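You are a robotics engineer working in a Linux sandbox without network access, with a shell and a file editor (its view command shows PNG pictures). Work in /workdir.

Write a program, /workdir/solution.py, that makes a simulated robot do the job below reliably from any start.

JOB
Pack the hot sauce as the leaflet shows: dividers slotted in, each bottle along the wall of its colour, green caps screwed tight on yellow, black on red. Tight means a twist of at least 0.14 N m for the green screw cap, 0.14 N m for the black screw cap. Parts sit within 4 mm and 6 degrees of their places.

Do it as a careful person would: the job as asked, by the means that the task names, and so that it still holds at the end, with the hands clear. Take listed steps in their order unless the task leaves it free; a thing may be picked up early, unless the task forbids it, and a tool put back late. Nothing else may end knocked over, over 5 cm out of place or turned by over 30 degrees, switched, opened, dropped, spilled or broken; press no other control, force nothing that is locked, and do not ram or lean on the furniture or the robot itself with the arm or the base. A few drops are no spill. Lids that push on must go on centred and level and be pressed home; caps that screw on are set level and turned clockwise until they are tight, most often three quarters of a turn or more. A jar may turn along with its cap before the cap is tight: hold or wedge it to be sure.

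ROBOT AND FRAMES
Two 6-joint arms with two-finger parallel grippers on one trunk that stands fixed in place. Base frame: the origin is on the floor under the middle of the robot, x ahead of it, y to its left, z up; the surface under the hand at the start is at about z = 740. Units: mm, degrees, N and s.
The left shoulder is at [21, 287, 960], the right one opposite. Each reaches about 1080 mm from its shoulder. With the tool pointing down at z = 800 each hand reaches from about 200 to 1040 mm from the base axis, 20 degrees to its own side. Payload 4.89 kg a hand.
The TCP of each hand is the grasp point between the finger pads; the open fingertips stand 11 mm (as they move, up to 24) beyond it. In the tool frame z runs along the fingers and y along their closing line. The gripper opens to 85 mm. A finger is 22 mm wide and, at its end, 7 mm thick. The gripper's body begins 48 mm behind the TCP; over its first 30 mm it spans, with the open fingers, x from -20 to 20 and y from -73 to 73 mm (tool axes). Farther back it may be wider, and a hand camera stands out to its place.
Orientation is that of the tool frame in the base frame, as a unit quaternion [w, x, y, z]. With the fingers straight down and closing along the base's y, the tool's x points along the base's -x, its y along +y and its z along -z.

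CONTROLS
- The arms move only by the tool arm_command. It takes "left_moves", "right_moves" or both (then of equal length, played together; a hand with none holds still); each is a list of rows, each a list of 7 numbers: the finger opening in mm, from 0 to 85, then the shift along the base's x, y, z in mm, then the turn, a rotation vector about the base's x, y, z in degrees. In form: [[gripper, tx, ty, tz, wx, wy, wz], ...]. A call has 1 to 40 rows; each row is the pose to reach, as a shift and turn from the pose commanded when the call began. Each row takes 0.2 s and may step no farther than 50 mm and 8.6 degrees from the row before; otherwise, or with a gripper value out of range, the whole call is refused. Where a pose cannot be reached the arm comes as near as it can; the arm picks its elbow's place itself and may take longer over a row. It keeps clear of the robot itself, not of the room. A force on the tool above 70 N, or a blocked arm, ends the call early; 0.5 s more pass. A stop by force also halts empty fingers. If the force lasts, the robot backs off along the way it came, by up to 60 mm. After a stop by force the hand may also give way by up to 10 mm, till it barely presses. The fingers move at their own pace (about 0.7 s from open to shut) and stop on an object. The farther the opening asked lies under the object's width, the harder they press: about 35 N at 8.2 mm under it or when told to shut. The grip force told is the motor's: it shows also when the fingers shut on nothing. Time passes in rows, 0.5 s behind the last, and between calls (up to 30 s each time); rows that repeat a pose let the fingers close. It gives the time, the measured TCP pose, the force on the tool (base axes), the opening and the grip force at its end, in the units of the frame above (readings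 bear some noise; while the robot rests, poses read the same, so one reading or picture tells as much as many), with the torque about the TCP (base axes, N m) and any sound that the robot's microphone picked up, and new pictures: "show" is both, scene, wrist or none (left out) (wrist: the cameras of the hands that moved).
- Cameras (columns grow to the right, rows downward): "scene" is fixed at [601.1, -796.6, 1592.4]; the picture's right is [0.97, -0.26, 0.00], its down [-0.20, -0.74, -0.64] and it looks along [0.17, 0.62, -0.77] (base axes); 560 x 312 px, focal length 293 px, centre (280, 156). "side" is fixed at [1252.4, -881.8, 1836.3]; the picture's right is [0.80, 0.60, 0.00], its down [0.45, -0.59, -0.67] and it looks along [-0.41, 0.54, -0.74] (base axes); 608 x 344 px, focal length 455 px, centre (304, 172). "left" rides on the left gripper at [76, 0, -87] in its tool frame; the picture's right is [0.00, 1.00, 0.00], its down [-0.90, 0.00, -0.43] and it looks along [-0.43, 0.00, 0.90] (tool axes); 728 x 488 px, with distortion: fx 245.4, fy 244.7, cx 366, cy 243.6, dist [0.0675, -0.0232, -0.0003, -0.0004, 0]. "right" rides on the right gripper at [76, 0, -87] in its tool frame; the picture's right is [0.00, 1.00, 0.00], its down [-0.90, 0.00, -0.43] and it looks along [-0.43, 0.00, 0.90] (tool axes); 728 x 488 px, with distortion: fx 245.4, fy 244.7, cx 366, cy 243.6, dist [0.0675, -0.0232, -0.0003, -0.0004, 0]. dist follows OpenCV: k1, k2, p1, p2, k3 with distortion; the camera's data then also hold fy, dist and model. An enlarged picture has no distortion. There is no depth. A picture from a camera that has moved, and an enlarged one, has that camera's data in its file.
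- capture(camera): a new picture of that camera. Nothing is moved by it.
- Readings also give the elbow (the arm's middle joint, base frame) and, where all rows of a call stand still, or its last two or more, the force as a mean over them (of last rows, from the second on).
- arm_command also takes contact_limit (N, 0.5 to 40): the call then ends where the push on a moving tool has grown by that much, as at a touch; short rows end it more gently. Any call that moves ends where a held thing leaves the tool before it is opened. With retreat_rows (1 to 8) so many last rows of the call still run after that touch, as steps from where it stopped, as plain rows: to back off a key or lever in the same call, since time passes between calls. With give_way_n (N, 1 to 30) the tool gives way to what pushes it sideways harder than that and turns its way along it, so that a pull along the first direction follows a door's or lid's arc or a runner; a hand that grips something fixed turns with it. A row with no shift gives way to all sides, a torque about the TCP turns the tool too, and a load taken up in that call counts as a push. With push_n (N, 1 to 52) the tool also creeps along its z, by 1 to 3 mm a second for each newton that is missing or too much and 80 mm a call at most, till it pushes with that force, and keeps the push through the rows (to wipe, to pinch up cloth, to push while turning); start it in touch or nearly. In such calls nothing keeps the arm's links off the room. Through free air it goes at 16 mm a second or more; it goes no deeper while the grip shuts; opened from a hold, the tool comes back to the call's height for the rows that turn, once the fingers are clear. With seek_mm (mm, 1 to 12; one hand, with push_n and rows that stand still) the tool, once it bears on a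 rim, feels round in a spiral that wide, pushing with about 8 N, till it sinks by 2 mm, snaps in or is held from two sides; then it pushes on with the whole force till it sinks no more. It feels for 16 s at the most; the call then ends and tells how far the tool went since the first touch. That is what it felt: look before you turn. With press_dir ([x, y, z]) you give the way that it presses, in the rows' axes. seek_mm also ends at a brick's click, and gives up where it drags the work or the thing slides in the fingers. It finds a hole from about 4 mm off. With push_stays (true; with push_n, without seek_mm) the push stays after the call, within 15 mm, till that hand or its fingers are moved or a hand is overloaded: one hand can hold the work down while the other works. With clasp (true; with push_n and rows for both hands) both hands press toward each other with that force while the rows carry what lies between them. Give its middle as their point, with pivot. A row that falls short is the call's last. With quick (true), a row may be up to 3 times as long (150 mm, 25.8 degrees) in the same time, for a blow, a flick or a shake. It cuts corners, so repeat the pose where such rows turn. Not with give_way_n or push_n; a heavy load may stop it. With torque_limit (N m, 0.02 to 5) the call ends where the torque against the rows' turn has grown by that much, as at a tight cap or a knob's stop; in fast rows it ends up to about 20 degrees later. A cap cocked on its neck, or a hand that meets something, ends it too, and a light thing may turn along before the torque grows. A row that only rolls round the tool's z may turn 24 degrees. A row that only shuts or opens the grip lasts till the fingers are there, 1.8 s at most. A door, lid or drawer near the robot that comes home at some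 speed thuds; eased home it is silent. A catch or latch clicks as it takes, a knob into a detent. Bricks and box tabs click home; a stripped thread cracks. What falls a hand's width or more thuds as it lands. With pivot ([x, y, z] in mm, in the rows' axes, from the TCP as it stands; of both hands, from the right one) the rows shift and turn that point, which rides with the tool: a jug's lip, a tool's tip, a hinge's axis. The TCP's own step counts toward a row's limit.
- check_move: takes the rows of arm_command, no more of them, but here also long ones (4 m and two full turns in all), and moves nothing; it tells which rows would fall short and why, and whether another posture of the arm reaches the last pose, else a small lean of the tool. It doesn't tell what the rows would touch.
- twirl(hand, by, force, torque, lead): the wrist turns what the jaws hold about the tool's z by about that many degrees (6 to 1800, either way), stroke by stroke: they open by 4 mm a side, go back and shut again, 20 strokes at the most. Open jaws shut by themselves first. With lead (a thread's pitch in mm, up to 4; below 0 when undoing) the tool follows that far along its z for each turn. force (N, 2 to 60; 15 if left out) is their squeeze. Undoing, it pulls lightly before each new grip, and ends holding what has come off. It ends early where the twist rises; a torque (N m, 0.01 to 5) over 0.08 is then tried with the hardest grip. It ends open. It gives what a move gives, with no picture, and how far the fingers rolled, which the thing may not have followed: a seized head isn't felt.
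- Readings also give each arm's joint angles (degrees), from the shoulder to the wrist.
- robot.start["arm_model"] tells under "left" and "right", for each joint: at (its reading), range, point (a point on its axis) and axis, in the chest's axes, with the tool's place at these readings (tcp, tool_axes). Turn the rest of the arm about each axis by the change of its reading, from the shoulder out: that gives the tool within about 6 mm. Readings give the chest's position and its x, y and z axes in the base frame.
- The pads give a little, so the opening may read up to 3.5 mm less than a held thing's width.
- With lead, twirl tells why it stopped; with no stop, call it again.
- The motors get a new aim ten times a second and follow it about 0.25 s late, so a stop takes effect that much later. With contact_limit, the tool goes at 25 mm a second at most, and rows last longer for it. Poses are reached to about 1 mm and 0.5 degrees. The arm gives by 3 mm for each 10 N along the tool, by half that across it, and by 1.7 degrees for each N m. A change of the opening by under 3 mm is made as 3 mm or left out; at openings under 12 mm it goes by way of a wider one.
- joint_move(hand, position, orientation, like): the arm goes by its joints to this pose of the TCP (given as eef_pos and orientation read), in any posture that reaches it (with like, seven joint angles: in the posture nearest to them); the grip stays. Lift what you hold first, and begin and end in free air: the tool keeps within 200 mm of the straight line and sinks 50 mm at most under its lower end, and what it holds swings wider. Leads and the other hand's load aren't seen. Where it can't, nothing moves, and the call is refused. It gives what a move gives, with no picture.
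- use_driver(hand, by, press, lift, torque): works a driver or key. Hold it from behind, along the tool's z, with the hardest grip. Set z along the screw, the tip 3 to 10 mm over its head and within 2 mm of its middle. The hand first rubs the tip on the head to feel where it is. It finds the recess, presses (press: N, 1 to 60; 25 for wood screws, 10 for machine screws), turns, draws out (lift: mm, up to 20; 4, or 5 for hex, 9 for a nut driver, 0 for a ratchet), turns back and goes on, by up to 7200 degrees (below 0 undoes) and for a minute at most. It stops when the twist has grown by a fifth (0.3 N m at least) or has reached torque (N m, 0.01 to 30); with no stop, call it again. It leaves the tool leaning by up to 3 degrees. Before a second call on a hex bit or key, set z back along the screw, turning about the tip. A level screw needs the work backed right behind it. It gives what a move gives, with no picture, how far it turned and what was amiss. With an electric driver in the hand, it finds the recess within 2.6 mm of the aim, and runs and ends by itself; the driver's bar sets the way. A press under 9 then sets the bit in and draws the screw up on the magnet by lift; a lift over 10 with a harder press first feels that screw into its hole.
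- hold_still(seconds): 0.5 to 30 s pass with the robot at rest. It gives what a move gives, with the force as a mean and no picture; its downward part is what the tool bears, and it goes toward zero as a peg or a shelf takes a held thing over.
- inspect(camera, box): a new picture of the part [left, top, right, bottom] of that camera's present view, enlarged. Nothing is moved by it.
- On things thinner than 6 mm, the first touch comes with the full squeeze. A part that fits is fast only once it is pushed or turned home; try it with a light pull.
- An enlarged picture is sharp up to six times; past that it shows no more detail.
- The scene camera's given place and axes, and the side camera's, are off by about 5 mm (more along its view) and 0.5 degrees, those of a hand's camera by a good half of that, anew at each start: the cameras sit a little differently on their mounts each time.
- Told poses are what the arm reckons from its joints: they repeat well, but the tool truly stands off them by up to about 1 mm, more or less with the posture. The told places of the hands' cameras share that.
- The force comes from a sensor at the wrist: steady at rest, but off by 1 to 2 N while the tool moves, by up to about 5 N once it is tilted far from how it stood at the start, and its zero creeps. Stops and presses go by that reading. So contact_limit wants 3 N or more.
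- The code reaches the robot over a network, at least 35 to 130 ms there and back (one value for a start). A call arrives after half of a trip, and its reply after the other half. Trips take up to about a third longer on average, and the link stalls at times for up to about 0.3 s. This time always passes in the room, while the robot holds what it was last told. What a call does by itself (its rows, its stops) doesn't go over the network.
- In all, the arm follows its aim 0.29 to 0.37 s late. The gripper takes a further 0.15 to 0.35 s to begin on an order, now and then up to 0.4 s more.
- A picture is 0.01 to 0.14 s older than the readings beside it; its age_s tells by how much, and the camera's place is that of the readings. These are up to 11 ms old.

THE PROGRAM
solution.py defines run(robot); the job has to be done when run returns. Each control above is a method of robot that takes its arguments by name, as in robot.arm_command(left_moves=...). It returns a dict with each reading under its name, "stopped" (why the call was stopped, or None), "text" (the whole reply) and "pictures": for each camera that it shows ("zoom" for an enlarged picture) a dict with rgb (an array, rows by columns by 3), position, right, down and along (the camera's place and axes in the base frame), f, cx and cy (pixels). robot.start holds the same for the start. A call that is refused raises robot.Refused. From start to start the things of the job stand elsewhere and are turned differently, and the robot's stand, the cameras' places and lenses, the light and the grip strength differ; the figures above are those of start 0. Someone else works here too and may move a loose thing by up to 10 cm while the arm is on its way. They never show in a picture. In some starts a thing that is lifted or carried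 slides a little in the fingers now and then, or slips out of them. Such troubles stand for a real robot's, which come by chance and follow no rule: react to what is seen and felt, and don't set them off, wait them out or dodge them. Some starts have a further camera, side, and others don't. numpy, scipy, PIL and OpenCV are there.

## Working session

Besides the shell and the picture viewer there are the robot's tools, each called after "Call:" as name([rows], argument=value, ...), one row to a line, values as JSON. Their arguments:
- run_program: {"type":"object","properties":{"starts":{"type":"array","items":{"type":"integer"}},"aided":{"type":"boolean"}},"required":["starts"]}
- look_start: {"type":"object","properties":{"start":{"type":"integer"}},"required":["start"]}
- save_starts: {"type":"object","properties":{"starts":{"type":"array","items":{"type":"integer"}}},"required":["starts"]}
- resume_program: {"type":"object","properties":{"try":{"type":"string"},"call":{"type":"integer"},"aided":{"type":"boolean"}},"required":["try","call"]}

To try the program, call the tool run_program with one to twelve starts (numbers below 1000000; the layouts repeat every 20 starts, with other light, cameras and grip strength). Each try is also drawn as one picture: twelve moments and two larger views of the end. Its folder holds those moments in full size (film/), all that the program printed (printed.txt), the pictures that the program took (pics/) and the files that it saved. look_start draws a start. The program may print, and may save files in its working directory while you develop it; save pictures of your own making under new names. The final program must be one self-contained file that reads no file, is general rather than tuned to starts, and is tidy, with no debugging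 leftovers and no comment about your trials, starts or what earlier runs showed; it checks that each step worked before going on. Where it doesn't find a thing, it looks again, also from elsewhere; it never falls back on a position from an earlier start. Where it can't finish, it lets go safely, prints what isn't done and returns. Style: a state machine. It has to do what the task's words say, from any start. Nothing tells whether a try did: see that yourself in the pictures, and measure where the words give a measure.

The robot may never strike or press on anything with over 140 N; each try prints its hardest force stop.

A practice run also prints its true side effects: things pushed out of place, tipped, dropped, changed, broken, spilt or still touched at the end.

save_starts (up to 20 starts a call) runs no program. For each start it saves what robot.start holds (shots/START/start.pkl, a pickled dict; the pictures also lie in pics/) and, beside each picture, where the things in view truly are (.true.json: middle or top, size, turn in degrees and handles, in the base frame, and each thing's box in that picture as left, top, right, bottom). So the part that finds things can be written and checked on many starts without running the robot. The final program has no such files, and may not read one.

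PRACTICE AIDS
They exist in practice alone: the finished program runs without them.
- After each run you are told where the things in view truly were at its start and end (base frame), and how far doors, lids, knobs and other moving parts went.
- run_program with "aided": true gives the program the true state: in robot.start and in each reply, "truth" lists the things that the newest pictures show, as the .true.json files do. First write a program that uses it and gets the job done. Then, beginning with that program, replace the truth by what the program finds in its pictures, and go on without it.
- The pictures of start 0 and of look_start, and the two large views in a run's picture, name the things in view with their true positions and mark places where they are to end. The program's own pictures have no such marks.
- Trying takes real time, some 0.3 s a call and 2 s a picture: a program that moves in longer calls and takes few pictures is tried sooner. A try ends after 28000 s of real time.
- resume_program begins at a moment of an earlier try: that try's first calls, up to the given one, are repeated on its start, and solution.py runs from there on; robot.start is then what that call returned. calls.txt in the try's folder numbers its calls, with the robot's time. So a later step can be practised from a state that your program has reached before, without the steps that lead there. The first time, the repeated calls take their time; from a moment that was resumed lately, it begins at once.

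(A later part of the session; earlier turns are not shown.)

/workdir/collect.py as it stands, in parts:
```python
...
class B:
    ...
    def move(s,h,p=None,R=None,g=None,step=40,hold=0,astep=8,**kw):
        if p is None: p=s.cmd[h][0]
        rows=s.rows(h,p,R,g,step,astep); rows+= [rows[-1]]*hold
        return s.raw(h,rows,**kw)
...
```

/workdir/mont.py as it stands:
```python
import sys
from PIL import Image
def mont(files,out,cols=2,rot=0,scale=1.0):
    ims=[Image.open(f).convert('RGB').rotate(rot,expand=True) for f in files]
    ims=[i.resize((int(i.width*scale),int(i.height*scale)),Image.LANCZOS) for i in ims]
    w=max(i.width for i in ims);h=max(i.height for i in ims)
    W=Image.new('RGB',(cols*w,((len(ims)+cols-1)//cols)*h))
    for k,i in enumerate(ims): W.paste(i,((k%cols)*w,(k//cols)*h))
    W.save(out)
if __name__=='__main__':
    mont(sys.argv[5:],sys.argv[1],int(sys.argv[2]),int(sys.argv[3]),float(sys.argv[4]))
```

```bash
cd /workdir && for s in 4 5 6 7 8 9 10 11; do echo == $s; grep -E 'left the tool|MOVED|far|NOT SEEN|thud|sound|heard|130 N \| stop|lost' runs/013_start$s/printed.txt | grep -v 'changed by as much' | cut -c1-260; done; grep -n -B3 -A3 -m1 '130 N' runs/013_start11/printed.txt | cut -c1-330
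```

```text
== 4
== 5
r [ 679. -476. 1050.] at [678.4, -476.2, 1049.9] F [0.1, -0.3, 0.1] T [0.05, 0.02, 0.0] op 0.0 24.5 j6 -17.7 t 212.9 heard: thud | stopped in row 3 (right hand): the held thing left the tool; the commanded pose is now the measured one
@@ lost [{'name': 'yellow sauce bottle', 'centre': [753.0, -325.0, 810.0], 'size': [45.0, 45.0, 140.0], 'yaw': 146.0, 'tilt': 0, 'foot_top_z': [740.0, 880.0]}, {'name': 'yellow sauce bottle', 'centre': [852.0, -460.0, 810.0], 'size': [45.0, 45.0, 140.0], 'yaw'
== 6
r [ 729. -241.  980.] at [728.3, -240.8, 968.6] F [0.2, -0.2, -0.8] T [0.03, 0.05, 0.0] op 0.0 33.2 j6 3.9 t 198.5 stopped in row 4 (right hand): the held thing left the tool; the commanded pose is now the measured one
@@ lost [{'name': 'yellow sauce bottle', 'centre': [436.0, -175.0, 810.0], 'size': [45.0, 45.0, 140.0], 'yaw': -45.0, 'tilt': 0, 'foot_top_z': [740.0, 880.0]}, {'name': 'yellow sauce bottle', 'centre': [525.0, -406.0, 810.0], 'size': [45.0, 45.0, 140.0], 'yaw'
@@ MOVED black screw cap [417.  -5.] [397. -60.] z 795
@@ MOVED black screw cap [397. -60.] [416.  54.] z 880
l [619.5  26.  960. ] at [483.4, 174.7, 960.4] F [0.1, 1.3, 1.1] T [-0.17, 0.01, 0.01] op 0.0 32.9 j6 64.3 t 430.4 heard: thud | stopped in row 7 (left hand): the held thing left the tool; the commanded pose is now the measured one
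@@ lost [{'name': 'green screw cap', 'centre': [583.0, 411.0, 756.0], 'size': [30.0, 30.0, 17.0], 'yaw': 169.0, 'tilt': 140, 'foot_top_z': [738.0, 774.0]}, {'name': 'green screw cap', 'centre': [443.0, -340.0, 748.0], 'size': [30.0, 30.0, 17.0], 'yaw': -49.0, 
== 7
== 8
l [723. 250. 985.] at [723.6, 250.0, 984.5] F [0.2, -0.1, -0.5] T [0.01, 0.03, -0.01] op 0.0 27.7 j6 -86.7 t 149.4 heard: thud | stopped in row 7 (left hand): the held thing left the tool; the commanded pose is now the measured one
l [ 706.5 -191.4 1050. ] at [705.6, -190.5, 970.6] F [-0.4, -1.1, -0.2] T [0.15, -0.06, -0.01] op 22.0 0.0 j6 -95.1 t 157.8 left hand out of reach, approached as far as the arm can: row 3 (row 3: joint 3 at its end (1 is at the shoulder); short by 39.0 mm and 
@@ far [ 970. -451.]
@@ MOVED green screw cap [ 737. -347.] [ 801. -318.] z 795
r [ 801. -318.  960.] at [800.3, -318.2, 902.2] F [-0.8, -0.2, -0.9] T [0.03, -0.1, -0.04] op 0.0 27.4 j6 -102.6 t 456.4 stopped in row 4 (right hand): the held thing left the tool; the commanded pose is now the measured one
@@ lost [{'name': 'green screw cap', 'centre': [671.0, -195.0, 884.0], 'size': [30.0, 30.0, 17.0], 'yaw': 121.0, 'tilt': 0, 'foot_top_z': [875.0, 892.0]}, {'name': 'green screw cap', 'centre': [801.0, -318.0, 748.0], 'size': [30.0, 30.0, 17.0], 'yaw': -71.0, '
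== 9
@@ MOVED black screw cap [ 433. -234.] [ 391. -199.] z 795
== 10
l [658.4 153.5 985. ] at [660.8, 236.5, 984.8] F [-0.2, 0.0, 0.3] T [0.0, -0.03, -0.02] op 0.0 31.3 j6 -56.6 t 123.3 heard: thud | stopped in row 5 (left hand): the held thing left the tool; the commanded pose is now the measured one
l [623. 350. 985.] at [622.8, 350.2, 928.1] F [-0.3, 0.0, -0.4] T [0.03, -0.06, -0.02] op 0.0 30.9 j6 -96.5 t 141.5 stopped in row 5 (left hand): the held thing left the tool; the commanded pose is now the measured one
r [ 546. -111. 1050.] at [545.9, -110.4, 1050.0] F [-0.1, 0.9, -0.7] T [-0.1, 0.0, 0.0] op 0.0 25.4 j6 18.9 t 292.7 heard: thud | stopped in row 3 (right hand): the held thing left the tool; the commanded pose is now the measured one
@@ lost [{'name': 'yellow sauce bottle', 'centre': [655.0, 189.0, 817.0], 'size': [45.0, 45.0, 140.0], 'yaw': -143.0, 'tilt': 0, 'foot_top_z': [747.0, 887.0]}, {'name': 'yellow sauce bottle', 'centre': [622.0, 150.0, 817.0], 'size': [45.0, 45.0, 140.0], 'yaw':
== 11
l [823.4 -57.6 990. ] at [822.4, -57.1, 929.9] F [0.5, -0.1, -0.4] T [0.01, 0.08, -0.03] op 14.8 0.1 j6 -82.6 t 135.6 left hand out of reach, approached as far as the arm can: row 1 (row 1: joint 3 at its end (1 is at the shoulder); short by 30.0 mm and 0.0 de
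l [773. 200. 812.] at [784.0, 199.3, 792.6] F [-0.1, 0.6, 2.4] T [0.08, 0.0, -0.02] op 35.3 10.0 j6 -83.9 t 148.1 stops so far: 1, the hardest at 130 N | stopped in row 2 (left hand): the force on the tool passed its limit at 130 N (the readings are from after
l [784.  199.3 792.6] at [784.4, 199.2, 794.0] F [0.6, -0.4, 6.3] T [0.06, 0.1, -0.03] op 35.7 9.7 j6 -84.0 t 153.9 stops so far: 1, the hardest at 130 N
l [784.  199.3 985. ] at [783.9, 199.1, 983.1] F [0.3, 0.2, -0.2] T [-0.05, 0.06, -0.01] op 35.7 9.1 j6 -83.8 t 156.3 stops so far: 1, the hardest at 130 N
l [774.5 -43.  985. ] at [774.7, -43.4, 983.3] F [0.2, 0.0, -0.3] T [0.0, 0.04, -0.01] op 35.7 9.1 j6 -81.9 t 158.8 stops so far: 1, the hardest at 130 N
l [774.5 -43.  890. ] at [774.6, -43.3, 888.0] F [0.5, -0.1, 0.1] T [0.02, 0.08, -0.02] op 35.7 9.4 j6 -81.9 t 160.5 stops so far: 1, the hardest at 130 N
l [774.5 -43.  890. ] at [774.5, -43.3, 888.1] F [0.4, 0.4, 0.2] T [-0.04, 0.08, -0.02] op 35.7 8.9 j6 -81.9 t 166.7 stops so far: 1, the hardest at 130 N
l [ 774.5  -43.  1050. ] at [774.0, -43.2, 1048.8] F [0.2, 0.1, -0.2] T [0.02, 0.03, -0.02] op 35.7 8.7 j6 -81.9 t 168.2 stops so far: 1, the hardest at 130 N
l [ 450.  420. 1100.] at [449.9, 420.1, 1098.1] F [0.2, 0.0, -0.1] T [-0.01, 0.0, -0.02] op 35.7 9.2 j6 -19.7 t 172.1 stops so far: 1, the hardest at 130 N
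@@ far [ 982. -459.]
r [ 450. -420.  980.] at [450.1, -419.3, 980.1] F [-0.1, 0.2, 0.5] T [-0.04, -0.02, 0.0] op 85.1 0.1 j6 -20.0 t 173.5 stops so far: 1, the hardest at 130 N
r [ 685. -437.  980.] at [685.0, -436.6, 979.9] F [-0.3, -0.3, 0.4] T [0.03, -0.05, 0.0] op 45.2 0.0 j6 -13.9 t 176.0 stops so far: 1, the hardest at 130 N
r [ 685. -437.  925.] at [685.1, -436.6, 925.2] F [0.1, -0.4, 0.6] T [0.04, 0.0, 0.01] op 45.2 0.0 j6 -13.9 t 177.9 stops so far: 1, the hardest at 130 N
r [ 685.  -437.   887.7] at [685.0, -436.6, 887.5] F [-0.3, -0.1, 0.6] T [0.02, -0.05, -0.01] op 45.2 0.1 j6 -13.9 t 179.2 stops so far: 1, the hardest at 130 N
r [ 685.  -437.   887.7] at [685.0, -436.6, 887.6] F [-0.3, -0.3, 0.6] T [0.04, -0.04, -0.01] op 21.7 38.7 j6 -13.9 t 180.7 stops so far: 1, the hardest at 130 N
r [ 685. -437.  980.] at [684.5, -436.7, 979.8] F [-0.5, -0.6, -1.9] T [0.06, -0.08, 0.0] op 21.7 38.8 j6 -13.9 t 182.4 stops so far: 1, the hardest at 130 N
r [ 685. -437. 1050.] at [684.9, -436.9, 1050.4] F [-0.1, -0.5, -1.5] T [0.07, -0.02, -0.01] op 21.7 38.5 j6 -13.9 t 183.7 stops so far: 1, the hardest at 130 N
r [ 792.   -74.5 1050. ] at [791.9, -73.9, 1050.0] F [-0.6, -0.6, -1.6] T [0.08, -0.11, -0.01] op 21.7 39.1 j6 15.7 t 186.6 stops so far: 1, the hardest at 130 N
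r [792.  -74.5 972. ] at [792.5, -74.4, 972.5] F [-0.3, -0.3, -1.7] T [0.03, -0.06, 0.0] op 21.7 38.7 j6 15.7 t 188.2 stops so far: 1, the hardest at 130 N
r [791.3 -74.5 972. ] at [791.1, -74.2, 971.9] F [-0.5, -0.5, -1.5] T [0.07, -0.1, 0.0] op 21.7 39.0 j6 15.7 t 189.6 stops so far: 1, the hardest at 130 N
r [791.7 -74.  894.6] at [791.8, -74.0, 894.6] F [-0.3, -0.4, 0.1] T [0.05, -0.06, 0.02] op 39.9 0.1 j6 15.7 t 196.1 stops so far: 1, the hardest at 130 N
r [791.7 -74.  980. ] at [791.5, -74.6, 980.0] F [-0.1, -0.1, -0.4] T [0.01, -0.02, -0.01] op 39.9 0.0 j6 15.7 t 197.5 stops so far: 1, the hardest at 130 N
r [ 548. -403.  980.] at [547.2, -403.2, 979.9] F [-0.3, -0.2, 0.0] T [0.02, -0.05, -0.01] op 44.8 0.2 j6 -14.0 t 201.0 stops so far: 1, the hardest at 130 N
r [ 548. -403.  925.] at [547.6, -403.1, 924.9] F [-0.2, -0.4, 0.3] T [0.05, -0.06, 0.01] op 44.8 0.0 j6 -14.0 t 202.9 stops so far: 1, the hardest at 130 N
r [ 548.  -403.   887.7] at [547.9, -403.3, 887.2] F [-0.6, -0.2, 0.7] T [0.02, -0.11, 0.0] op 44.8 0.1 j6 -14.0 t 204.1 stops so far: 1, the hardest at 130 N
r [ 548.  -403.   887.7] at [548.0, -403.4, 887.3] F [-0.5, -0.3, 0.8] T [0.01, -0.09, 0.0] op 21.7 38.6 j6 -14.0 t 206.3 stops so far: 1, the hardest at 130 N
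r [ 548. -403.  980.] at [547.8, -403.1, 980.1] F [0.0, -0.6, -1.9] T [0.08, -0.01, -0.01] op 21.7 39.1 j6 -14.0 t 207.9 stops so far: 1, the hardest at 130 N
r [ 548. -403. 1050.] at [547.9, -403.3, 1050.0] F [-0.1, -0.4, -1.8] T [0.06, -0.02, -0.01] op 21.7 38.4 j6 -14.0 t 209.3 stops so far: 1, the hardest at 130 N
r [ 742.9  -60.5 1050. ] at [741.9, -60.7, 1049.4] F [-0.5, -0.4, -1.7] T [0.04, -0.08, -0.01] op 21.7 38.7 j6 17.7 t 212.2 stops so far: 1, the hardest at 130 N
r [742.9 -60.5 972. ] at [742.5, -60.7, 972.1] F [-0.5, -0.8, -1.6] T [0.1, -0.09, 0.0] op 21.7 38.5 j6 17.7 t 213.7 stops so far: 1, the hardest at 130 N
r [743.4 -60.5 972. ] at [742.4, -60.6, 972.1] F [-0.7, -0.6, -1.4] T [0.07, -0.12, 0.0] op 21.7 39.5 j6 17.7 t 215.1 stops so far: 1, the hardest at 130 N
r [743.5 -60.8 894.3] at [743.5, -60.8, 894.3] F [-0.7, 0.0, 0.4] T [0.0, -0.11, -0.01] op 39.9 0.2 j6 17.7 t 221.7 stops so far: 1, the hardest at 130 N
r [743.5 -60.8 980. ] at [743.5, -60.9, 979.8] F [-0.5, -0.3, 0.1] T [0.03, -0.08, -0.01] op 39.9 0.0 j6 17.7 t 223.0 stops so far: 1, the hardest at 130 N
r [ 638. -339.  980.] at [637.2, -338.7, 979.6] F [-0.3, 0.2, 0.0] T [-0.04, -0.05, 0.0] op 44.8 0.0 j6 -5.3 t 225.9 stops so far: 1, the hardest at 130 N
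r [ 638. -339.  925.] at [637.3, -338.6, 924.7] F [0.0, -0.2, 0.2] T [0.03, 0.0, 0.0] op 44.8 0.1 j6 -5.3 t 227.8 stops so far: 1, the hardest at 130 N
r [ 638.  -339.   887.7] at [637.4, -338.7, 888.0] F [-0.3, -0.7, 0.6] T [0.09, -0.06, 0.01] op 44.8 0.0 j6 -5.3 t 229.1 stops so far: 1, the hardest at 130 N
r [ 638.  -339.   887.7] at [637.4, -338.6, 887.2] F [-0.3, -0.4, 0.2] T [0.05, -0.04, 0.01] op 22.0 38.9 j6 -5.3 t 230.6 stops so far: 1, the hardest at 130 N
r [ 638. -339.  980.] at [637.4, -338.7, 980.0] F [-0.2, -0.6, -1.3] T [0.07, -0.04, -0.01] op 22.0 38.7 j6 -5.3 t 232.3 stops so far: 1, the hardest at 130 N
r [ 638. -339. 1050.] at [637.4, -339.1, 1049.7] F [-0.1, -0.5, -2.0] T [0.07, -0.05, 0.0] op 22.0 38.8 j6 -5.3 t 233.6 stops so far: 1, the hardest at 130 N
r [855.1 -39.5 965. ] at [854.4, -39.2, 964.9] F [-0.6, -0.3, -1.7] T [0.03, -0.1, 0.0] op 22.0 38.7 j6 16.8 t 236.7 stops so far: 1, the hardest at 130 N
r [855.1 -39.5 972. ] at [854.4, -39.5, 972.0] F [-0.3, -0.4, -1.8] T [0.05, -0.06, 0.0] op 22.0 39.0 j6 16.8 t 238.0 stops so far: 1, the hardest at 130 N
r [853.5 -39.5 972. ] at [853.0, -39.6, 972.0] F [-0.6, -0.4, -1.9] T [0.04, -0.09, 0.0] op 22.0 38.7 j6 16.8 t 239.4 stops so far: 1, the hardest at 130 N
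r [853.7 -39.9 894.3] at [852.7, -39.0, 894.3] F [-0.5, -0.3, 0.1] T [0.03, -0.09, 0.0] op 39.9 0.1 j6 17.0 t 245.8 stops so far: 1, the hardest at 130 N
r [853.7 -39.9 980. ] at [852.8, -39.6, 979.8] F [-0.5, -0.6, 0.3] T [0.06, -0.08, -0.01] op 39.9 0.0 j6 16.9 t 247.2 stops so far: 1, the hardest at 130 N
r [ 586. -243.  980.] at [585.3, -242.6, 979.6] F [-0.1, 0.1, 0.2] T [-0.01, -0.03, -0.01] op 45.2 0.0 j6 4.8 t 250.3 stops so far: 1, the hardest at 130 N
r [ 586. -243.  925.] at [585.6, -242.6, 924.4] F [0.0, -0.2, 0.2] T [0.02, 0.01, 0.0] op 45.2 0.1 j6 4.8 t 252.2 stops so far: 1, the hardest at 130 N
r [ 586.  -243.   887.7] at [585.2, -242.5, 887.7] F [-0.6, -0.2, 0.5] T [0.0, -0.11, 0.0] op 45.2 0.0 j6 4.8 t 253.5 stops so far: 1, the hardest at 130 N
r [ 586.  -243.   887.7] at [585.4, -242.6, 887.4] F [-0.6, -0.2, 0.5] T [0.05, -0.12, 0.0] op 21.7 38.9 j6 4.7 t 255.0 stops so far: 1, the hardest at 130 N
r [ 586. -243.  980.] at [584.9, -242.9, 979.7] F [-0.5, -0.4, -1.4] T [0.05, -0.08, -0.02] op 21.7 39.0 j6 4.8 t 256.6 stops so far: 1, the hardest at 130 N
r [ 586. -243. 1050.] at [585.0, -242.4, 1049.9] F [-0.2, -0.9, -1.7] T [0.12, -0.04, 0.01] op 21.7 39.1 j6 4.8 t 258.0 stops so far: 1, the hardest at 130 N
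r [ 806.   -24.5 1050. ] at [805.4, -23.9, 1049.1] F [-0.2, -0.1, -1.5] T [-0.01, -0.05, 0.0] op 21.7 38.6 j6 18.9 t 260.5 stops so far: 1, the hardest at 130 N
r [806.  -24.5 972. ] at [805.7, -24.5, 972.0] F [-0.6, -0.2, -1.1] T [0.02, -0.1, 0.0] op 21.7 38.9 j6 18.9 t 262.0 stops so far: 1, the hardest at 130 N
r [805.4 -24.5 972. ] at [804.9, -23.8, 971.9] F [-0.4, -0.2, -1.4] T [0.03, -0.07, 0.01] op 21.7 38.7 j6 18.9 t 263.4 stops so far: 1, the hardest at 130 N
r [805.1 -24.  894.3] at [805.1, -24.0, 894.3] F [-0.1, -0.4, 0.6] T [0.05, -0.02, 0.01] op 39.9 0.0 j6 18.9 t 269.8 stops so far: 1, the hardest at 130 N
r [805.1 -24.  980. ] at [805.2, -24.5, 978.9] F [-0.6, -0.2, -0.2] T [0.0, -0.09, 0.0] op 39.9 0.1 j6 19.0 t 271.2 stops so far: 1, the hardest at 130 N
r [ 886. -351.  980.] at [885.3, -351.1, 979.7] F [-0.8, 0.1, 0.4] T [-0.03, -0.12, -0.01] op 44.8 0.0 j6 -4.4 t 274.3 stops so far: 1, the hardest at 130 N
r [ 886. -351.  925.] at [885.4, -351.1, 924.9] F [-0.1, -0.2, 0.6] T [0.02, -0.03, 0.0] op 44.8 0.0 j6 -4.4 t 276.2 stops so far: 1, the hardest at 130 N
r [ 886.  -351.   887.7] at [885.7, -351.1, 888.1] F [-0.2, -0.2, 0.4] T [0.02, -0.05, 0.0] op 44.8 0.1 j6 -4.4 t 277.4 stops so far: 1, the hardest at 130 N
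r [ 886.  -351.   887.7] at [885.8, -351.4, 887.4] F [-0.3, 0.0, 0.5] T [-0.02, -0.07, 0.0] op 22.0 39.2 j6 -4.4 t 278.9 stops so far: 1, the hardest at 130 N
r [ 886. -351.  980.] at [885.4, -351.5, 979.5] F [-0.3, 0.2, -1.6] T [-0.04, -0.06, 0.0] op 22.0 38.5 j6 -4.4 t 280.6 stops so far: 1, the hardest at 130 N
r [ 886. -351. 1050.] at [885.7, -351.6, 1049.7] F [-0.6, -0.2, -1.5] T [0.02, -0.1, 0.0] op 22.0 39.2 j6 -4.4 t 281.9 stops so far: 1, the hardest at 130 N
r [ 757.   -10.4 1050. ] at [756.4, -10.6, 1049.9] F [-0.7, -0.7, -1.6] T [0.08, -0.11, -0.01] op 22.0 38.6 j6 20.9 t 284.9 stops so far: 1, the hardest at 130 N
r [757.  -10.4 972. ] at [757.1, -10.6, 971.2] F [-0.3, -0.1, -1.2] T [0.01, -0.07, 0.01] op 22.0 38.8 j6 20.9 t 286.4 stops so far: 1, the hardest at 130 N
r [757.  -10.4 972. ] at [757.1, -10.6, 971.3] F [-0.3, -0.2, -1.2] T [0.02, -0.06, 0.0] op 22.0 38.6 j6 20.9 t 287.8 stops so far: 1, the hardest at 130 N
r [757.4 -10.3 894.2] at [756.6, -11.0, 894.1] F [-0.9, -0.2, 0.7] T [0.02, -0.15, 0.0] op 39.9 0.1 j6 20.9 t 294.2 stops so far: 1, the hardest at 130 N
r [ 757.4  -10.3 1000. ] at [756.8, -10.5, 999.8] F [-0.4, 0.0, 0.1] T [-0.01, -0.08, -0.01] op 39.9 0.0 j6 21.0 t 295.9 stops so far: 1, the hardest at 130 N
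r [ 757.4  -10.3 1050. ] at [756.0, -10.2, 1049.3] F [-0.5, 0.2, 0.2] T [-0.04, -0.08, 0.0] op 39.9 0.1 j6 21.0 t 297.2 stops so far: 1, the hardest at 130 N
r [ 450. -420. 1100.] at [448.8, -420.0, 1099.7] F [-0.8, 0.1, 0.5] T [-0.02, -0.12, -0.01] op 39.9 0.1 j6 -20.0 t 300.7 stops so far: 1, the hardest at 130 N
r [572.  71. 960.] at [570.3, 71.0, 959.6] F [-0.5, 0.1, 0.5] T [-0.03, -0.08, 0.0] op 45.2 0.1 j6 33.0 t 304.4 stops so far: 1, the hardest at 130 N
r [572.  71. 880.] at [570.8, 71.1, 879.8] F [-0.1, -0.1, 0.3] T [-0.01, -0.02, 0.0] op 45.2 0.0 j6 33.0 t 306.2 stops so far: 1, the hardest at 130 N
r [572.  71. 795.] at [570.8, 71.0, 793.4] F [-0.8, 0.3, 0.1] T [-0.05, -0.12, 0.01] op 45.2 0.1 j6 33.0 t 309.1 stops so far: 1, the hardest at 130 N
r [572.   71.  766.6] at [570.8, 70.8, 766.5] F [-0.5, 0.3, 0.8] T [-0.05, -0.09, 0.0] op 45.2 0.1 j6 33.0 t 312.1 stops so far: 1, the hardest at 130 N
r [572.   71.  766.6] at [570.8, 70.8, 766.6] F [-0.5, 0.2, 0.9] T [-0.05, -0.08, 0.0] op 29.6 38.5 j6 33.0 t 313.6 stops so far: 1, the hardest at 130 N
r [572.  71. 960.] at [571.1, 71.1, 960.4] F [-0.8, -0.1, 0.5] T [0.0, -0.13, -0.01] op 29.6 39.4 j6 33.0 t 315.4 stops so far: 1, the hardest at 130 N
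r [682.   -1.8 960. ] at [681.2, -1.8, 959.9] F [-0.7, 0.2, -0.1] T [-0.05, -0.13, -0.01] op 29.6 39.2 j6 -64.4 t 318.6 stops so far: 1, the hardest at 130 N
r [792.  -74.5 960. ] at [791.1, -74.5, 959.6] F [-0.5, 0.2, 0.3] T [-0.05, -0.08, 0.0] op 29.6 38.5 j6 -160.4 t 322.1 stops so far: 1, the hardest at 130 N
r [789.  -74.1 925. ] at [787.6, -74.1, 924.8] F [-0.5, -0.2, 0.9] T [0.02, -0.08, 0.0] op 29.6 38.9 j6 -160.3 t 323.5 stops so far: 1, the hardest at 130 N
r [788.1 -74.  904.6] at [788.7, -73.6, 901.8] F [-0.3, 0.8, 7.6] T [0.17, -0.17, 0.02] op 29.6 38.4 j6 139.3 t 330.2 stops so far: 1, the hardest at 130 N
r [788.7 -73.6 901.8] at [788.7, -73.6, 902.0] F [-0.9, -0.2, 0.7] T [0.03, -0.14, 0.0] op 38.4 0.1 j6 139.5 t 332.0 stops so far: 1, the hardest at 130 N
r [788.7 -73.6 960. ] at [788.3, -74.5, 955.4] F [-0.3, -0.2, 0.5] T [0.02, -0.06, 0.0] op 38.4 0.0 j6 139.5 t 333.1 stops so far: 1, the hardest at 130 N
r still at [788.3, -74.5, 955.3] F [-0.5, -0.4, 0.4] T [0.05, -0.08, 0.0] op 38.4 0.0 j6 139.5 t 334.2 stops so far: 1, the hardest at 130 N
r [788.3 -74.5 975. ] at [788.1, -74.8, 975.3] F [-0.6, -0.3, -0.2] T [0.03, -0.09, -0.02] op 38.4 0.0 j6 139.4 t 335.3 stops so far: 1, the hardest at 130 N
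r [ 450. -420. 1000.] at [449.9, -420.1, 1000.0] F [-1.0, -0.6, -0.1] T [0.06, -0.17, 0.0] op 45.6 0.1 j6 -20.1 t 339.4 stops so far: 1, the hardest at 130 N
r [ 907. -170.  960.] at [906.5, -169.9, 959.9] F [-0.7, -0.4, 0.1] T [0.04, -0.11, -0.01] op 45.6 0.0 j6 -92.2 t 343.1 stops so far: 1, the hardest at 130 N
r [ 907. -170.  880.] at [906.7, -170.1, 880.1] F [-0.6, -0.4, 0.6] T [0.02, -0.09, 0.0] op 45.6 0.0 j6 -92.1 t 344.9 stops so far: 1, the hardest at 130 N
r [ 907. -170.  795.] at [906.9, -170.1, 795.4] F [-0.8, -0.2, 0.7] T [0.02, -0.12, -0.01] op 45.6 0.0 j6 -92.1 t 346.9 stops so far: 1, the hardest at 130 N
r [ 907.  -170.   766.6] at [906.6, -170.0, 767.0] F [-0.5, -0.2, 0.7] T [0.0, -0.08, 0.0] op 45.6 0.1 j6 -92.1 t 348.9 stops so far: 1, the hardest at 130 N
r [ 907.  -170.   766.6] at [906.6, -169.9, 767.2] F [-0.5, -0.1, 0.8] T [-0.01, -0.08, -0.01] op 29.3 38.7 j6 -92.1 t 350.5 stops so far: 1, the hardest at 130 N
r [ 907. -170.  960.] at [907.0, -170.4, 961.0] F [-0.5, -0.6, 0.2] T [0.07, -0.07, 0.01] op 29.3 38.8 j6 -92.2 t 352.3 stops so far: 1, the hardest at 130 N
r [742.9 -60.5 960. ] at [742.7, -60.5, 960.5] F [-0.3, -0.1, 0.3] T [0.01, -0.06, 0.0] op 29.3 39.1 j6 -160.5 t 355.5 stops so far: 1, the hardest at 130 N
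r [744.7 -61.  925. ] at [744.6, -60.8, 925.2] F [-0.6, -0.2, 0.1] T [0.03, -0.09, 0.0] op 29.3 38.7 j6 -160.5 t 356.8 stops so far: 1, the hardest at 130 N
r [744.8 -60.6 904.9] at [745.4, -60.6, 902.0] F [-1.7, -0.2, 9.5] T [-0.01, 0.01, 0.03] op 29.3 39.1 j6 139.4 t 363.3 stops so far: 1, the hardest at 130 N
r [745.4 -60.6 902. ] at [745.3, -60.6, 902.1] F [-0.5, 0.0, 0.4] T [0.01, -0.07, 0.0] op 38.0 0.0 j6 139.5 t 365.0 stops so far: 1, the hardest at 130 N
r [745.4 -60.6 960. ] at [744.7, -61.3, 955.5] F [-0.2, -0.1, 0.0] T [0.01, -0.06, -0.01] op 38.0 0.1 j6 139.4 t 366.1 stops so far: 1, the hardest at 130 N
r still at [744.6, -61.1, 955.4] F [-0.4, -0.2, 0.5] T [0.03, -0.08, -0.01] op 38.0 0.0 j6 139.4 t 367.2 stops so far: 1, the hardest at 130 N
r [744.6 -61.1 975. ] at [744.7, -61.2, 975.5] F [-0.6, -0.2, 0.1] T [0.03, -0.11, -0.01] op 38.0 0.0 j6 139.4 t 368.3 stops so far: 1, the hardest at 130 N
r [ 450. -420. 1000.] at [449.8, -419.7, 1000.6] F [-0.4, 0.0, 0.3] T [0.0, -0.05, -0.01] op 45.2 0.0 j6 -19.8 t 372.4 stops so far: 1, the hardest at 130 N
@@ far [973. 150.]
r [627.  55. 960.] at [626.9, 55.3, 959.8] F [-0.2, -0.4, 0.1] T [0.04, -0.05, -0.02] op 45.2 0.0 j6 45.5 t 376.0 stops so far: 1, the hardest at 130 N
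r [627.  55. 880.] at [626.9, 55.0, 880.4] F [-0.8, 0.0, 0.2] T [-0.03, -0.11, 0.0] op 45.2 0.1 j6 45.5 t 377.7 stops so far: 1, the hardest at 130 N
r [627.  55. 795.] at [627.0, 55.1, 795.3] F [-0.5, 0.0, -0.4] T [-0.03, -0.1, 0.0] op 45.2 0.0 j6 45.5 t 379.8 stops so far: 1, the hardest at 130 N
r [627.   55.  766.6] at [627.3, 55.3, 766.8] F [-0.6, 0.0, 0.3] T [-0.01, -0.09, 0.01] op 45.2 0.1 j6 45.5 t 381.8 stops so far: 1, the hardest at 130 N
r [627.   55.  766.6] at [627.3, 55.3, 767.0] F [-0.4, -0.2, 0.2] T [0.03, -0.06, 0.02] op 29.3 39.1 j6 45.5 t 383.7 stops so far: 1, the hardest at 130 N
r [627.  55. 960.] at [626.8, 54.9, 960.2] F [-0.4, -0.3, 0.0] T [0.05, -0.06, -0.01] op 29.3 38.8 j6 45.5 t 385.6 stops so far: 1, the hardest at 130 N
r [716.5  15.3 960. ] at [716.2, 15.6, 960.4] F [-0.9, 0.3, 0.1] T [-0.05, -0.13, 0.0] op 29.3 39.0 j6 -57.6 t 388.9 stops so far: 1, the hardest at 130 N
r [806.  -24.5 960. ] at [805.7, -24.6, 960.0] F [-1.0, -0.7, -0.2] T [0.08, -0.14, -0.01] op 29.3 38.7 j6 -160.3 t 392.6 stops so far: 1, the hardest at 130 N
r [805.7 -25.  925. ] at [805.7, -24.4, 925.4] F [-0.5, -0.4, 0.3] T [0.06, -0.08, -0.01] op 29.3 39.2 j6 -160.3 t 394.0 stops so far: 1, the hardest at 130 N
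r [805.4 -24.1 904.9] at [806.1, -25.3, 902.4] F [-0.1, -1.7, 9.0] T [0.03, 0.04, 0.02] op 29.3 39.0 j6 139.5 t 400.5 stops so far: 1, the hardest at 130 N
r [806.1 -25.3 902.4] at [806.1, -25.4, 902.5] F [-0.4, -0.5, 0.4] T [0.05, -0.06, -0.01] op 38.4 0.1 j6 139.6 t 402.3 stops so far: 1, the hardest at 130 N
r [806.1 -25.3 960. ] at [805.3, -24.9, 954.5] F [-0.3, -0.1, -0.4] T [-0.01, -0.06, -0.01] op 38.4 0.0 j6 139.6 t 403.4 stops so far: 1, the hardest at 130 N
r still at [805.4, -24.9, 954.4] F [-0.6, -0.1, -0.1] T [0.0, -0.1, -0.02] op 38.4 0.0 j6 139.6 t 404.5 stops so far: 1, the hardest at 130 N
r [805.4 -24.9 975. ] at [805.5, -24.8, 974.9] F [-0.6, -0.2, -0.3] T [0.02, -0.09, -0.01] op 38.4 0.1 j6 139.6 t 405.6 stops so far: 1, the hardest at 130 N
r [ 450. -420. 1000.] at [450.2, -419.5, 999.8] F [-0.6, -0.2, 0.2] T [0.02, -0.08, 0.0] op 45.2 0.0 j6 -19.7 t 409.7 stops so far: 1, the hardest at 130 N
r [ 571. -477.  960.] at [571.5, -476.8, 959.5] F [-0.9, 0.0, 0.2] T [-0.02, -0.14, -0.01] op 45.2 0.2 j6 -21.1 t 411.5 stops so far: 1, the hardest at 130 N
r [ 571. -477.  880.] at [571.4, -476.5, 880.2] F [-0.3, 0.2, 0.4] T [-0.02, -0.03, 0.0] op 45.2 0.0 j6 -21.1 t 413.3 stops so far: 1, the hardest at 130 N
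r [ 571. -477.  795.] at [571.4, -476.6, 795.3] F [-0.6, -0.3, 0.1] T [0.04, -0.09, 0.0] op 45.2 0.0 j6 -21.1 t 415.3 stops so far: 1, the hardest at 130 N
r [ 571.  -477.   766.6] at [571.3, -476.4, 766.4] F [-1.0, -0.2, 0.2] T [0.03, -0.14, -0.02] op 45.2 0.0 j6 -21.1 t 417.4 stops so far: 1, the hardest at 130 N
r [ 571.  -477.   766.6] at [571.3, -476.4, 766.5] F [-0.7, -0.1, 0.6] T [0.0, -0.11, -0.01] op 29.6 38.9 j6 -21.1 t 419.6 stops so far: 1, the hardest at 130 N
r [ 571. -477.  960.] at [570.5, -476.2, 960.0] F [-0.3, -0.3, -0.3] T [0.04, -0.05, -0.02] op 29.6 38.5 j6 -21.1 t 421.4 stops so far: 1, the hardest at 130 N
r [ 664.  -243.7  960. ] at [664.0, -243.0, 960.1] F [-0.6, -0.6, 0.1] T [0.06, -0.1, -0.01] op 29.6 38.7 j6 -86.2 t 424.5 stops so far: 1, the hardest at 130 N
r [757.  -10.4 960. ] at [756.9, -10.1, 959.9] F [-0.6, -0.5, 0.2] T [0.04, -0.09, -0.01] op 29.6 38.3 j6 -160.4 t 428.1 stops so far: 1, the hardest at 130 N
r [758.  -9. 925.] at [758.3, -8.8, 924.5] F [-0.7, -0.6, -0.1] T [0.08, -0.11, -0.01] op 29.6 38.8 j6 -160.3 t 429.5 stops so far: 1, the hardest at 130 N
r [758.2  -9.2 904.4] at [758.4, -9.2, 901.6] F [-1.7, -0.6, 9.6] T [-0.06, 0.04, 0.04] op 29.6 38.8 j6 139.3 t 435.9 stops so far: 1, the hardest at 130 N
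r [758.4  -9.2 901.6] at [758.4, -9.3, 901.7] F [-0.6, 0.0, 0.5] T [-0.01, -0.09, 0.01] op 38.4 0.0 j6 139.4 t 437.6 stops so far: 1, the hardest at 130 N
r [758.4  -9.2 960. ] at [758.0, -8.8, 954.9] F [-0.5, -0.6, -0.3] T [0.06, -0.08, -0.01] op 38.4 0.0 j6 139.5 t 438.7 stops so far: 1, the hardest at 130 N
r still at [758.0, -8.6, 954.7] F [-0.6, -0.6, -0.4] T [0.07, -0.08, -0.01] op 38.4 0.0 j6 139.5 t 439.9 stops so far: 1, the hardest at 130 N
r [758.   -8.6 975. ] at [758.2, -8.5, 974.8] F [-0.4, -0.6, 0.1] T [0.07, -0.05, -0.02] op 38.4 0.1 j6 139.5 t 440.9 stops so far: 1, the hardest at 130 N
r [ 450. -420. 1000.] at [450.4, -420.1, 1000.1] F [-1.0, 0.0, -0.2] T [-0.01, -0.14, 0.0] op 45.2 0.0 j6 -19.8 t 444.8 stops so far: 1, the hardest at 130 N
l [ 450.  420. 1130.] at [450.4, 419.8, 1128.3] F [0.4, -0.1, -0.3] T [0.03, 0.05, -0.02] op 35.7 9.0 j6 -19.7 t 445.8 stops so far: 1, the hardest at 130 N
r [ 450. -420. 1130.] at [450.2, -420.0, 1130.7] F [-0.6, -0.8, -0.3] T [0.1, -0.09, -0.02] op 45.2 0.1 j6 -19.8 t 447.3 stops so far: 1, the hardest at 130 N
r [ 620. -140. 1130.] at [620.0, -140.2, 1130.1] F [-0.9, -0.3, 0.2] T [0.03, -0.13, -0.01] op 85.1 0.1 j6 14.5 t 450.0 stops so far: 1, the hardest at 130 N
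62-l [818. 200. 990.] at [817.7, 199.9, 929.9] F [0.1, -0.5, -0.1] T [0.08, 0.02, -0.03] op 22.0 0.2 j6 6.6 t 139.4 
63-l [818. 200. 900.] at [816.7, 200.7, 839.3] F [0.2, -0.1, 0.1] T [0.03, 0.04, 0.0] op 22.0 0.1 j6 6.5 t 142.0 
64-l [773. 200. 850.] at [784.2, 197.5, 806.6] F [34.8, -10.1, 25.8] T [0.04, 0.48, 0.09] op 25.5 2.0 j6 -83.4 t 146.7 
65:l [773. 200. 812.] at [784.0, 199.3, 792.6] F [-0.1, 0.6, 2.4] T [0.08, 0.0, -0.02] op 35.3 10.0 j6 -83.9 t 148.1 stops so far: 1, the hardest at 130 N | stopped in row 2 (left hand): the force on the tool passed its limit at 130 N (the readings are from after the stop); the commanded pose is now the measured one
66-l [784.  199.3 792.6] at [784.4, 199.2, 794.0] F [0.6, -0.4, 6.3] T [0.06, 0.1, -0.03] op 35.7 9.7 j6 -84.0 t 153.9 stops so far: 1, the hardest at 130 N
67-@@ grip divider off [ 1.8 -9.4 18. ] tilt 3 [744.0, 808.0] op 35.7 9.7 t 153.9
68-l [784.  199.3 985. ] at [783.9, 199.1, 983.1] F [0.3, 0.2, -0.2] T [-0.05, 0.06, -0.01] op 35.7 9.1 j6 -83.8 t 156.3 stops so far: 1, the hardest at 130 N
```

```bash
cd /workdir && python3 - <<'E'
import re,glob
for d in sorted(glob.glob('runs/01[23]_start*')):
    L=[l for l in open(d+'/printed.txt') if l.startswith('@@ grip') or l.startswith('@@ over')]
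    g=None
    for l in L:
        m=re.match(r'@@ (\w+) (\w+) off \[(.*?)\] tilt (\S+) (\[.*?\]) op (\S+) (\S+)',l)
        if not m: print(d,l.strip()[:100]); continue
        o=[float(x) for x in m[3].split()]
        if m[1]=='grip': g=o
        else:
            dd=[round(a-b,1) for a,b in zip(o,g)]
            if max(abs(x) for x in dd)>1.8 or m[4] not in('0','1'): print(d,m[2],g,dd,'tilt',m[4],m[6],m[7])
E
```

```text
runs/013_start10 divider [0.2, 0.2, 35.9] [64.3, 40.7, 63.5] tilt 1 0.0 31.2
runs/013_start10 divider [-0.1, 0.1, 35.8] [0.5, 25.1, 75.0] tilt 0 0.0 31.3
runs/013_start10 bottle [-0.3, -0.3, 77.5] [-40.1, -31.3, 77.6] tilt 0 0.0 25.3
runs/013_start11 divider [1.8, -9.4, 18.0] [-2.5, 34.2, 91.2] tilt 0 35.7 9.4
runs/013_start4 bottle [-0.3, 0.5, 78.0] [-1.0, -0.4, -0.3] tilt 2 21.5 34.5
runs/013_start5 bottle [-0.7, -0.4, 77.7] [-45.7, -19.5, 77.5] tilt 0 0.0 24.1
runs/013_start5 bottle [-1.2, 0.4, 77.3] [0.4, 0.3, 4.5] tilt 0 21.6 29.9
runs/013_start5 cap [-0.3, 0.1, 17.8] [-0.3, -0.5, -3.0] tilt 0 28.8 29.4
runs/013_start6 bottle [-0.1, -0.6, 77.2] [-13.4, -50.4, 77.7] tilt 0 0.0 33.2
runs/013_start6 cap [0.4, 0.3, 17.8] [38.6, -130.6, 58.5] tilt 0 0.0 32.9
runs/013_start8 divider [0.0, 0.1, 36.0] [0.3, -1.2, 3.0] tilt 0 2.9 28.9
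runs/013_start8 divider [0.1, 0.6, 35.2] [-0.3, -1.0, 4.3] tilt 0 2.9 29.0
runs/013_start8 divider [-0.4, 0.7, 35.5] [0.2, -24.9, 75.3] tilt 0 0.0 26.7
runs/013_start8 cap [0.1, 0.3, 17.0] [-46.8, -22.5, 58.9] tilt 0 0.0 27.4
```

```bash
cd /workdir
python3 mont.py v/a.png 4 0 0.55 $(for s in 0 1 2 3; do ls runs/012_start$s/d002_*.jpg; done) $(for s in 4 5 6 7 8 9 10 11; do ls runs/013_start$s/d002_*.jpg; done)
```

```text
(no output)
```

View /workdir/v/a.png

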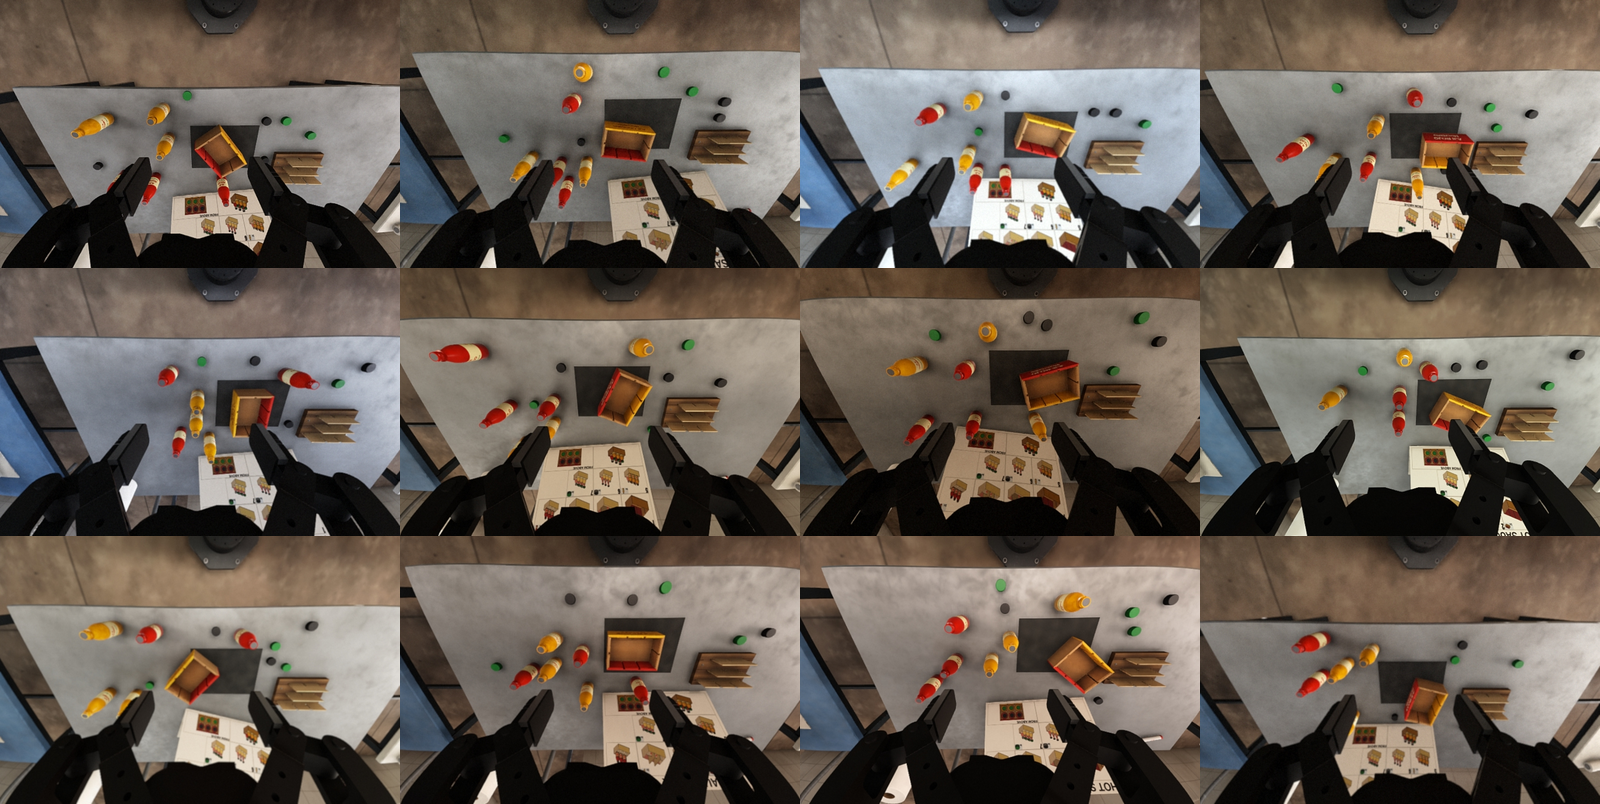

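```bash
cd /workdir && python3 mont.py v/a.png 2 0 1 runs/013_start5/d*_end_right.jpg runs/013_start6/d*_end_right.jpg runs/013_start10/d*_end_right.jpg $(ls runs/013_start10/d*_rack_left.jpg | tail -1); ls runs/013_start10 | grep jpg | sed 's/.jpg//' | tr '\n' ' ' | cut -c1-1500
```

```text
d001_survey_left d002_survey_right d003_survey_left d004_survey_right d005_survey_left d006_survey_right d007_survey_left d008_survey_right d009_calib_right d010_calib_right d011_calib_right d012_calib_right d013_calib_left d014_calib_left d015_calib_left d016_calib_left d017_rack_left d018_divover_left d019_divgrip_left d020_divcarton_left d021_divheld_left d022_divdone_left d023_rack_left d024_divover_left d025_divgrip_left d026_divcarton_left d027_divheld_left d028_lost_left d029_rack_left d030_divover_left d031_divgrip_left d032_divcarton_left d033_divheld_left d034_lost_left d035_bottlewide_right d036_bottleover_right d037_botgrip_right d038_botcarton_right d039_botheld_right d040_bottlewide_right d041_bottleover_right d042_botgrip_right d043_botcarton_right d044_botheld_right d045_bottlewide_right d046_bottleover_right d047_botgrip_right d048_botcarton_right d049_botheld_right d050_bottlewide_right d051_bottleover_right d052_botgrip_right d053_botcarton_right d054_botheld_right d055_bottlewide_right d056_bottleover_right d057_botgrip_right d058_botcarton_right d059_botheld_right d060_bottlewide_right d061_bottleover_right d062_botgrip_right d063_botcarton_right d064_botheld_right d065_lost_right d066_full_right d067_capwide_left d068_capover_left d069_capgrip_left d070_neck_left d071_capheld_left d072_capon_left d073_capwide_left d074_capover_left d075_capgrip_left d076_neck_left d077_capheld_left d078_capon_left d079_capwide_left d080_capover_left d081_capgrip_left d08
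```

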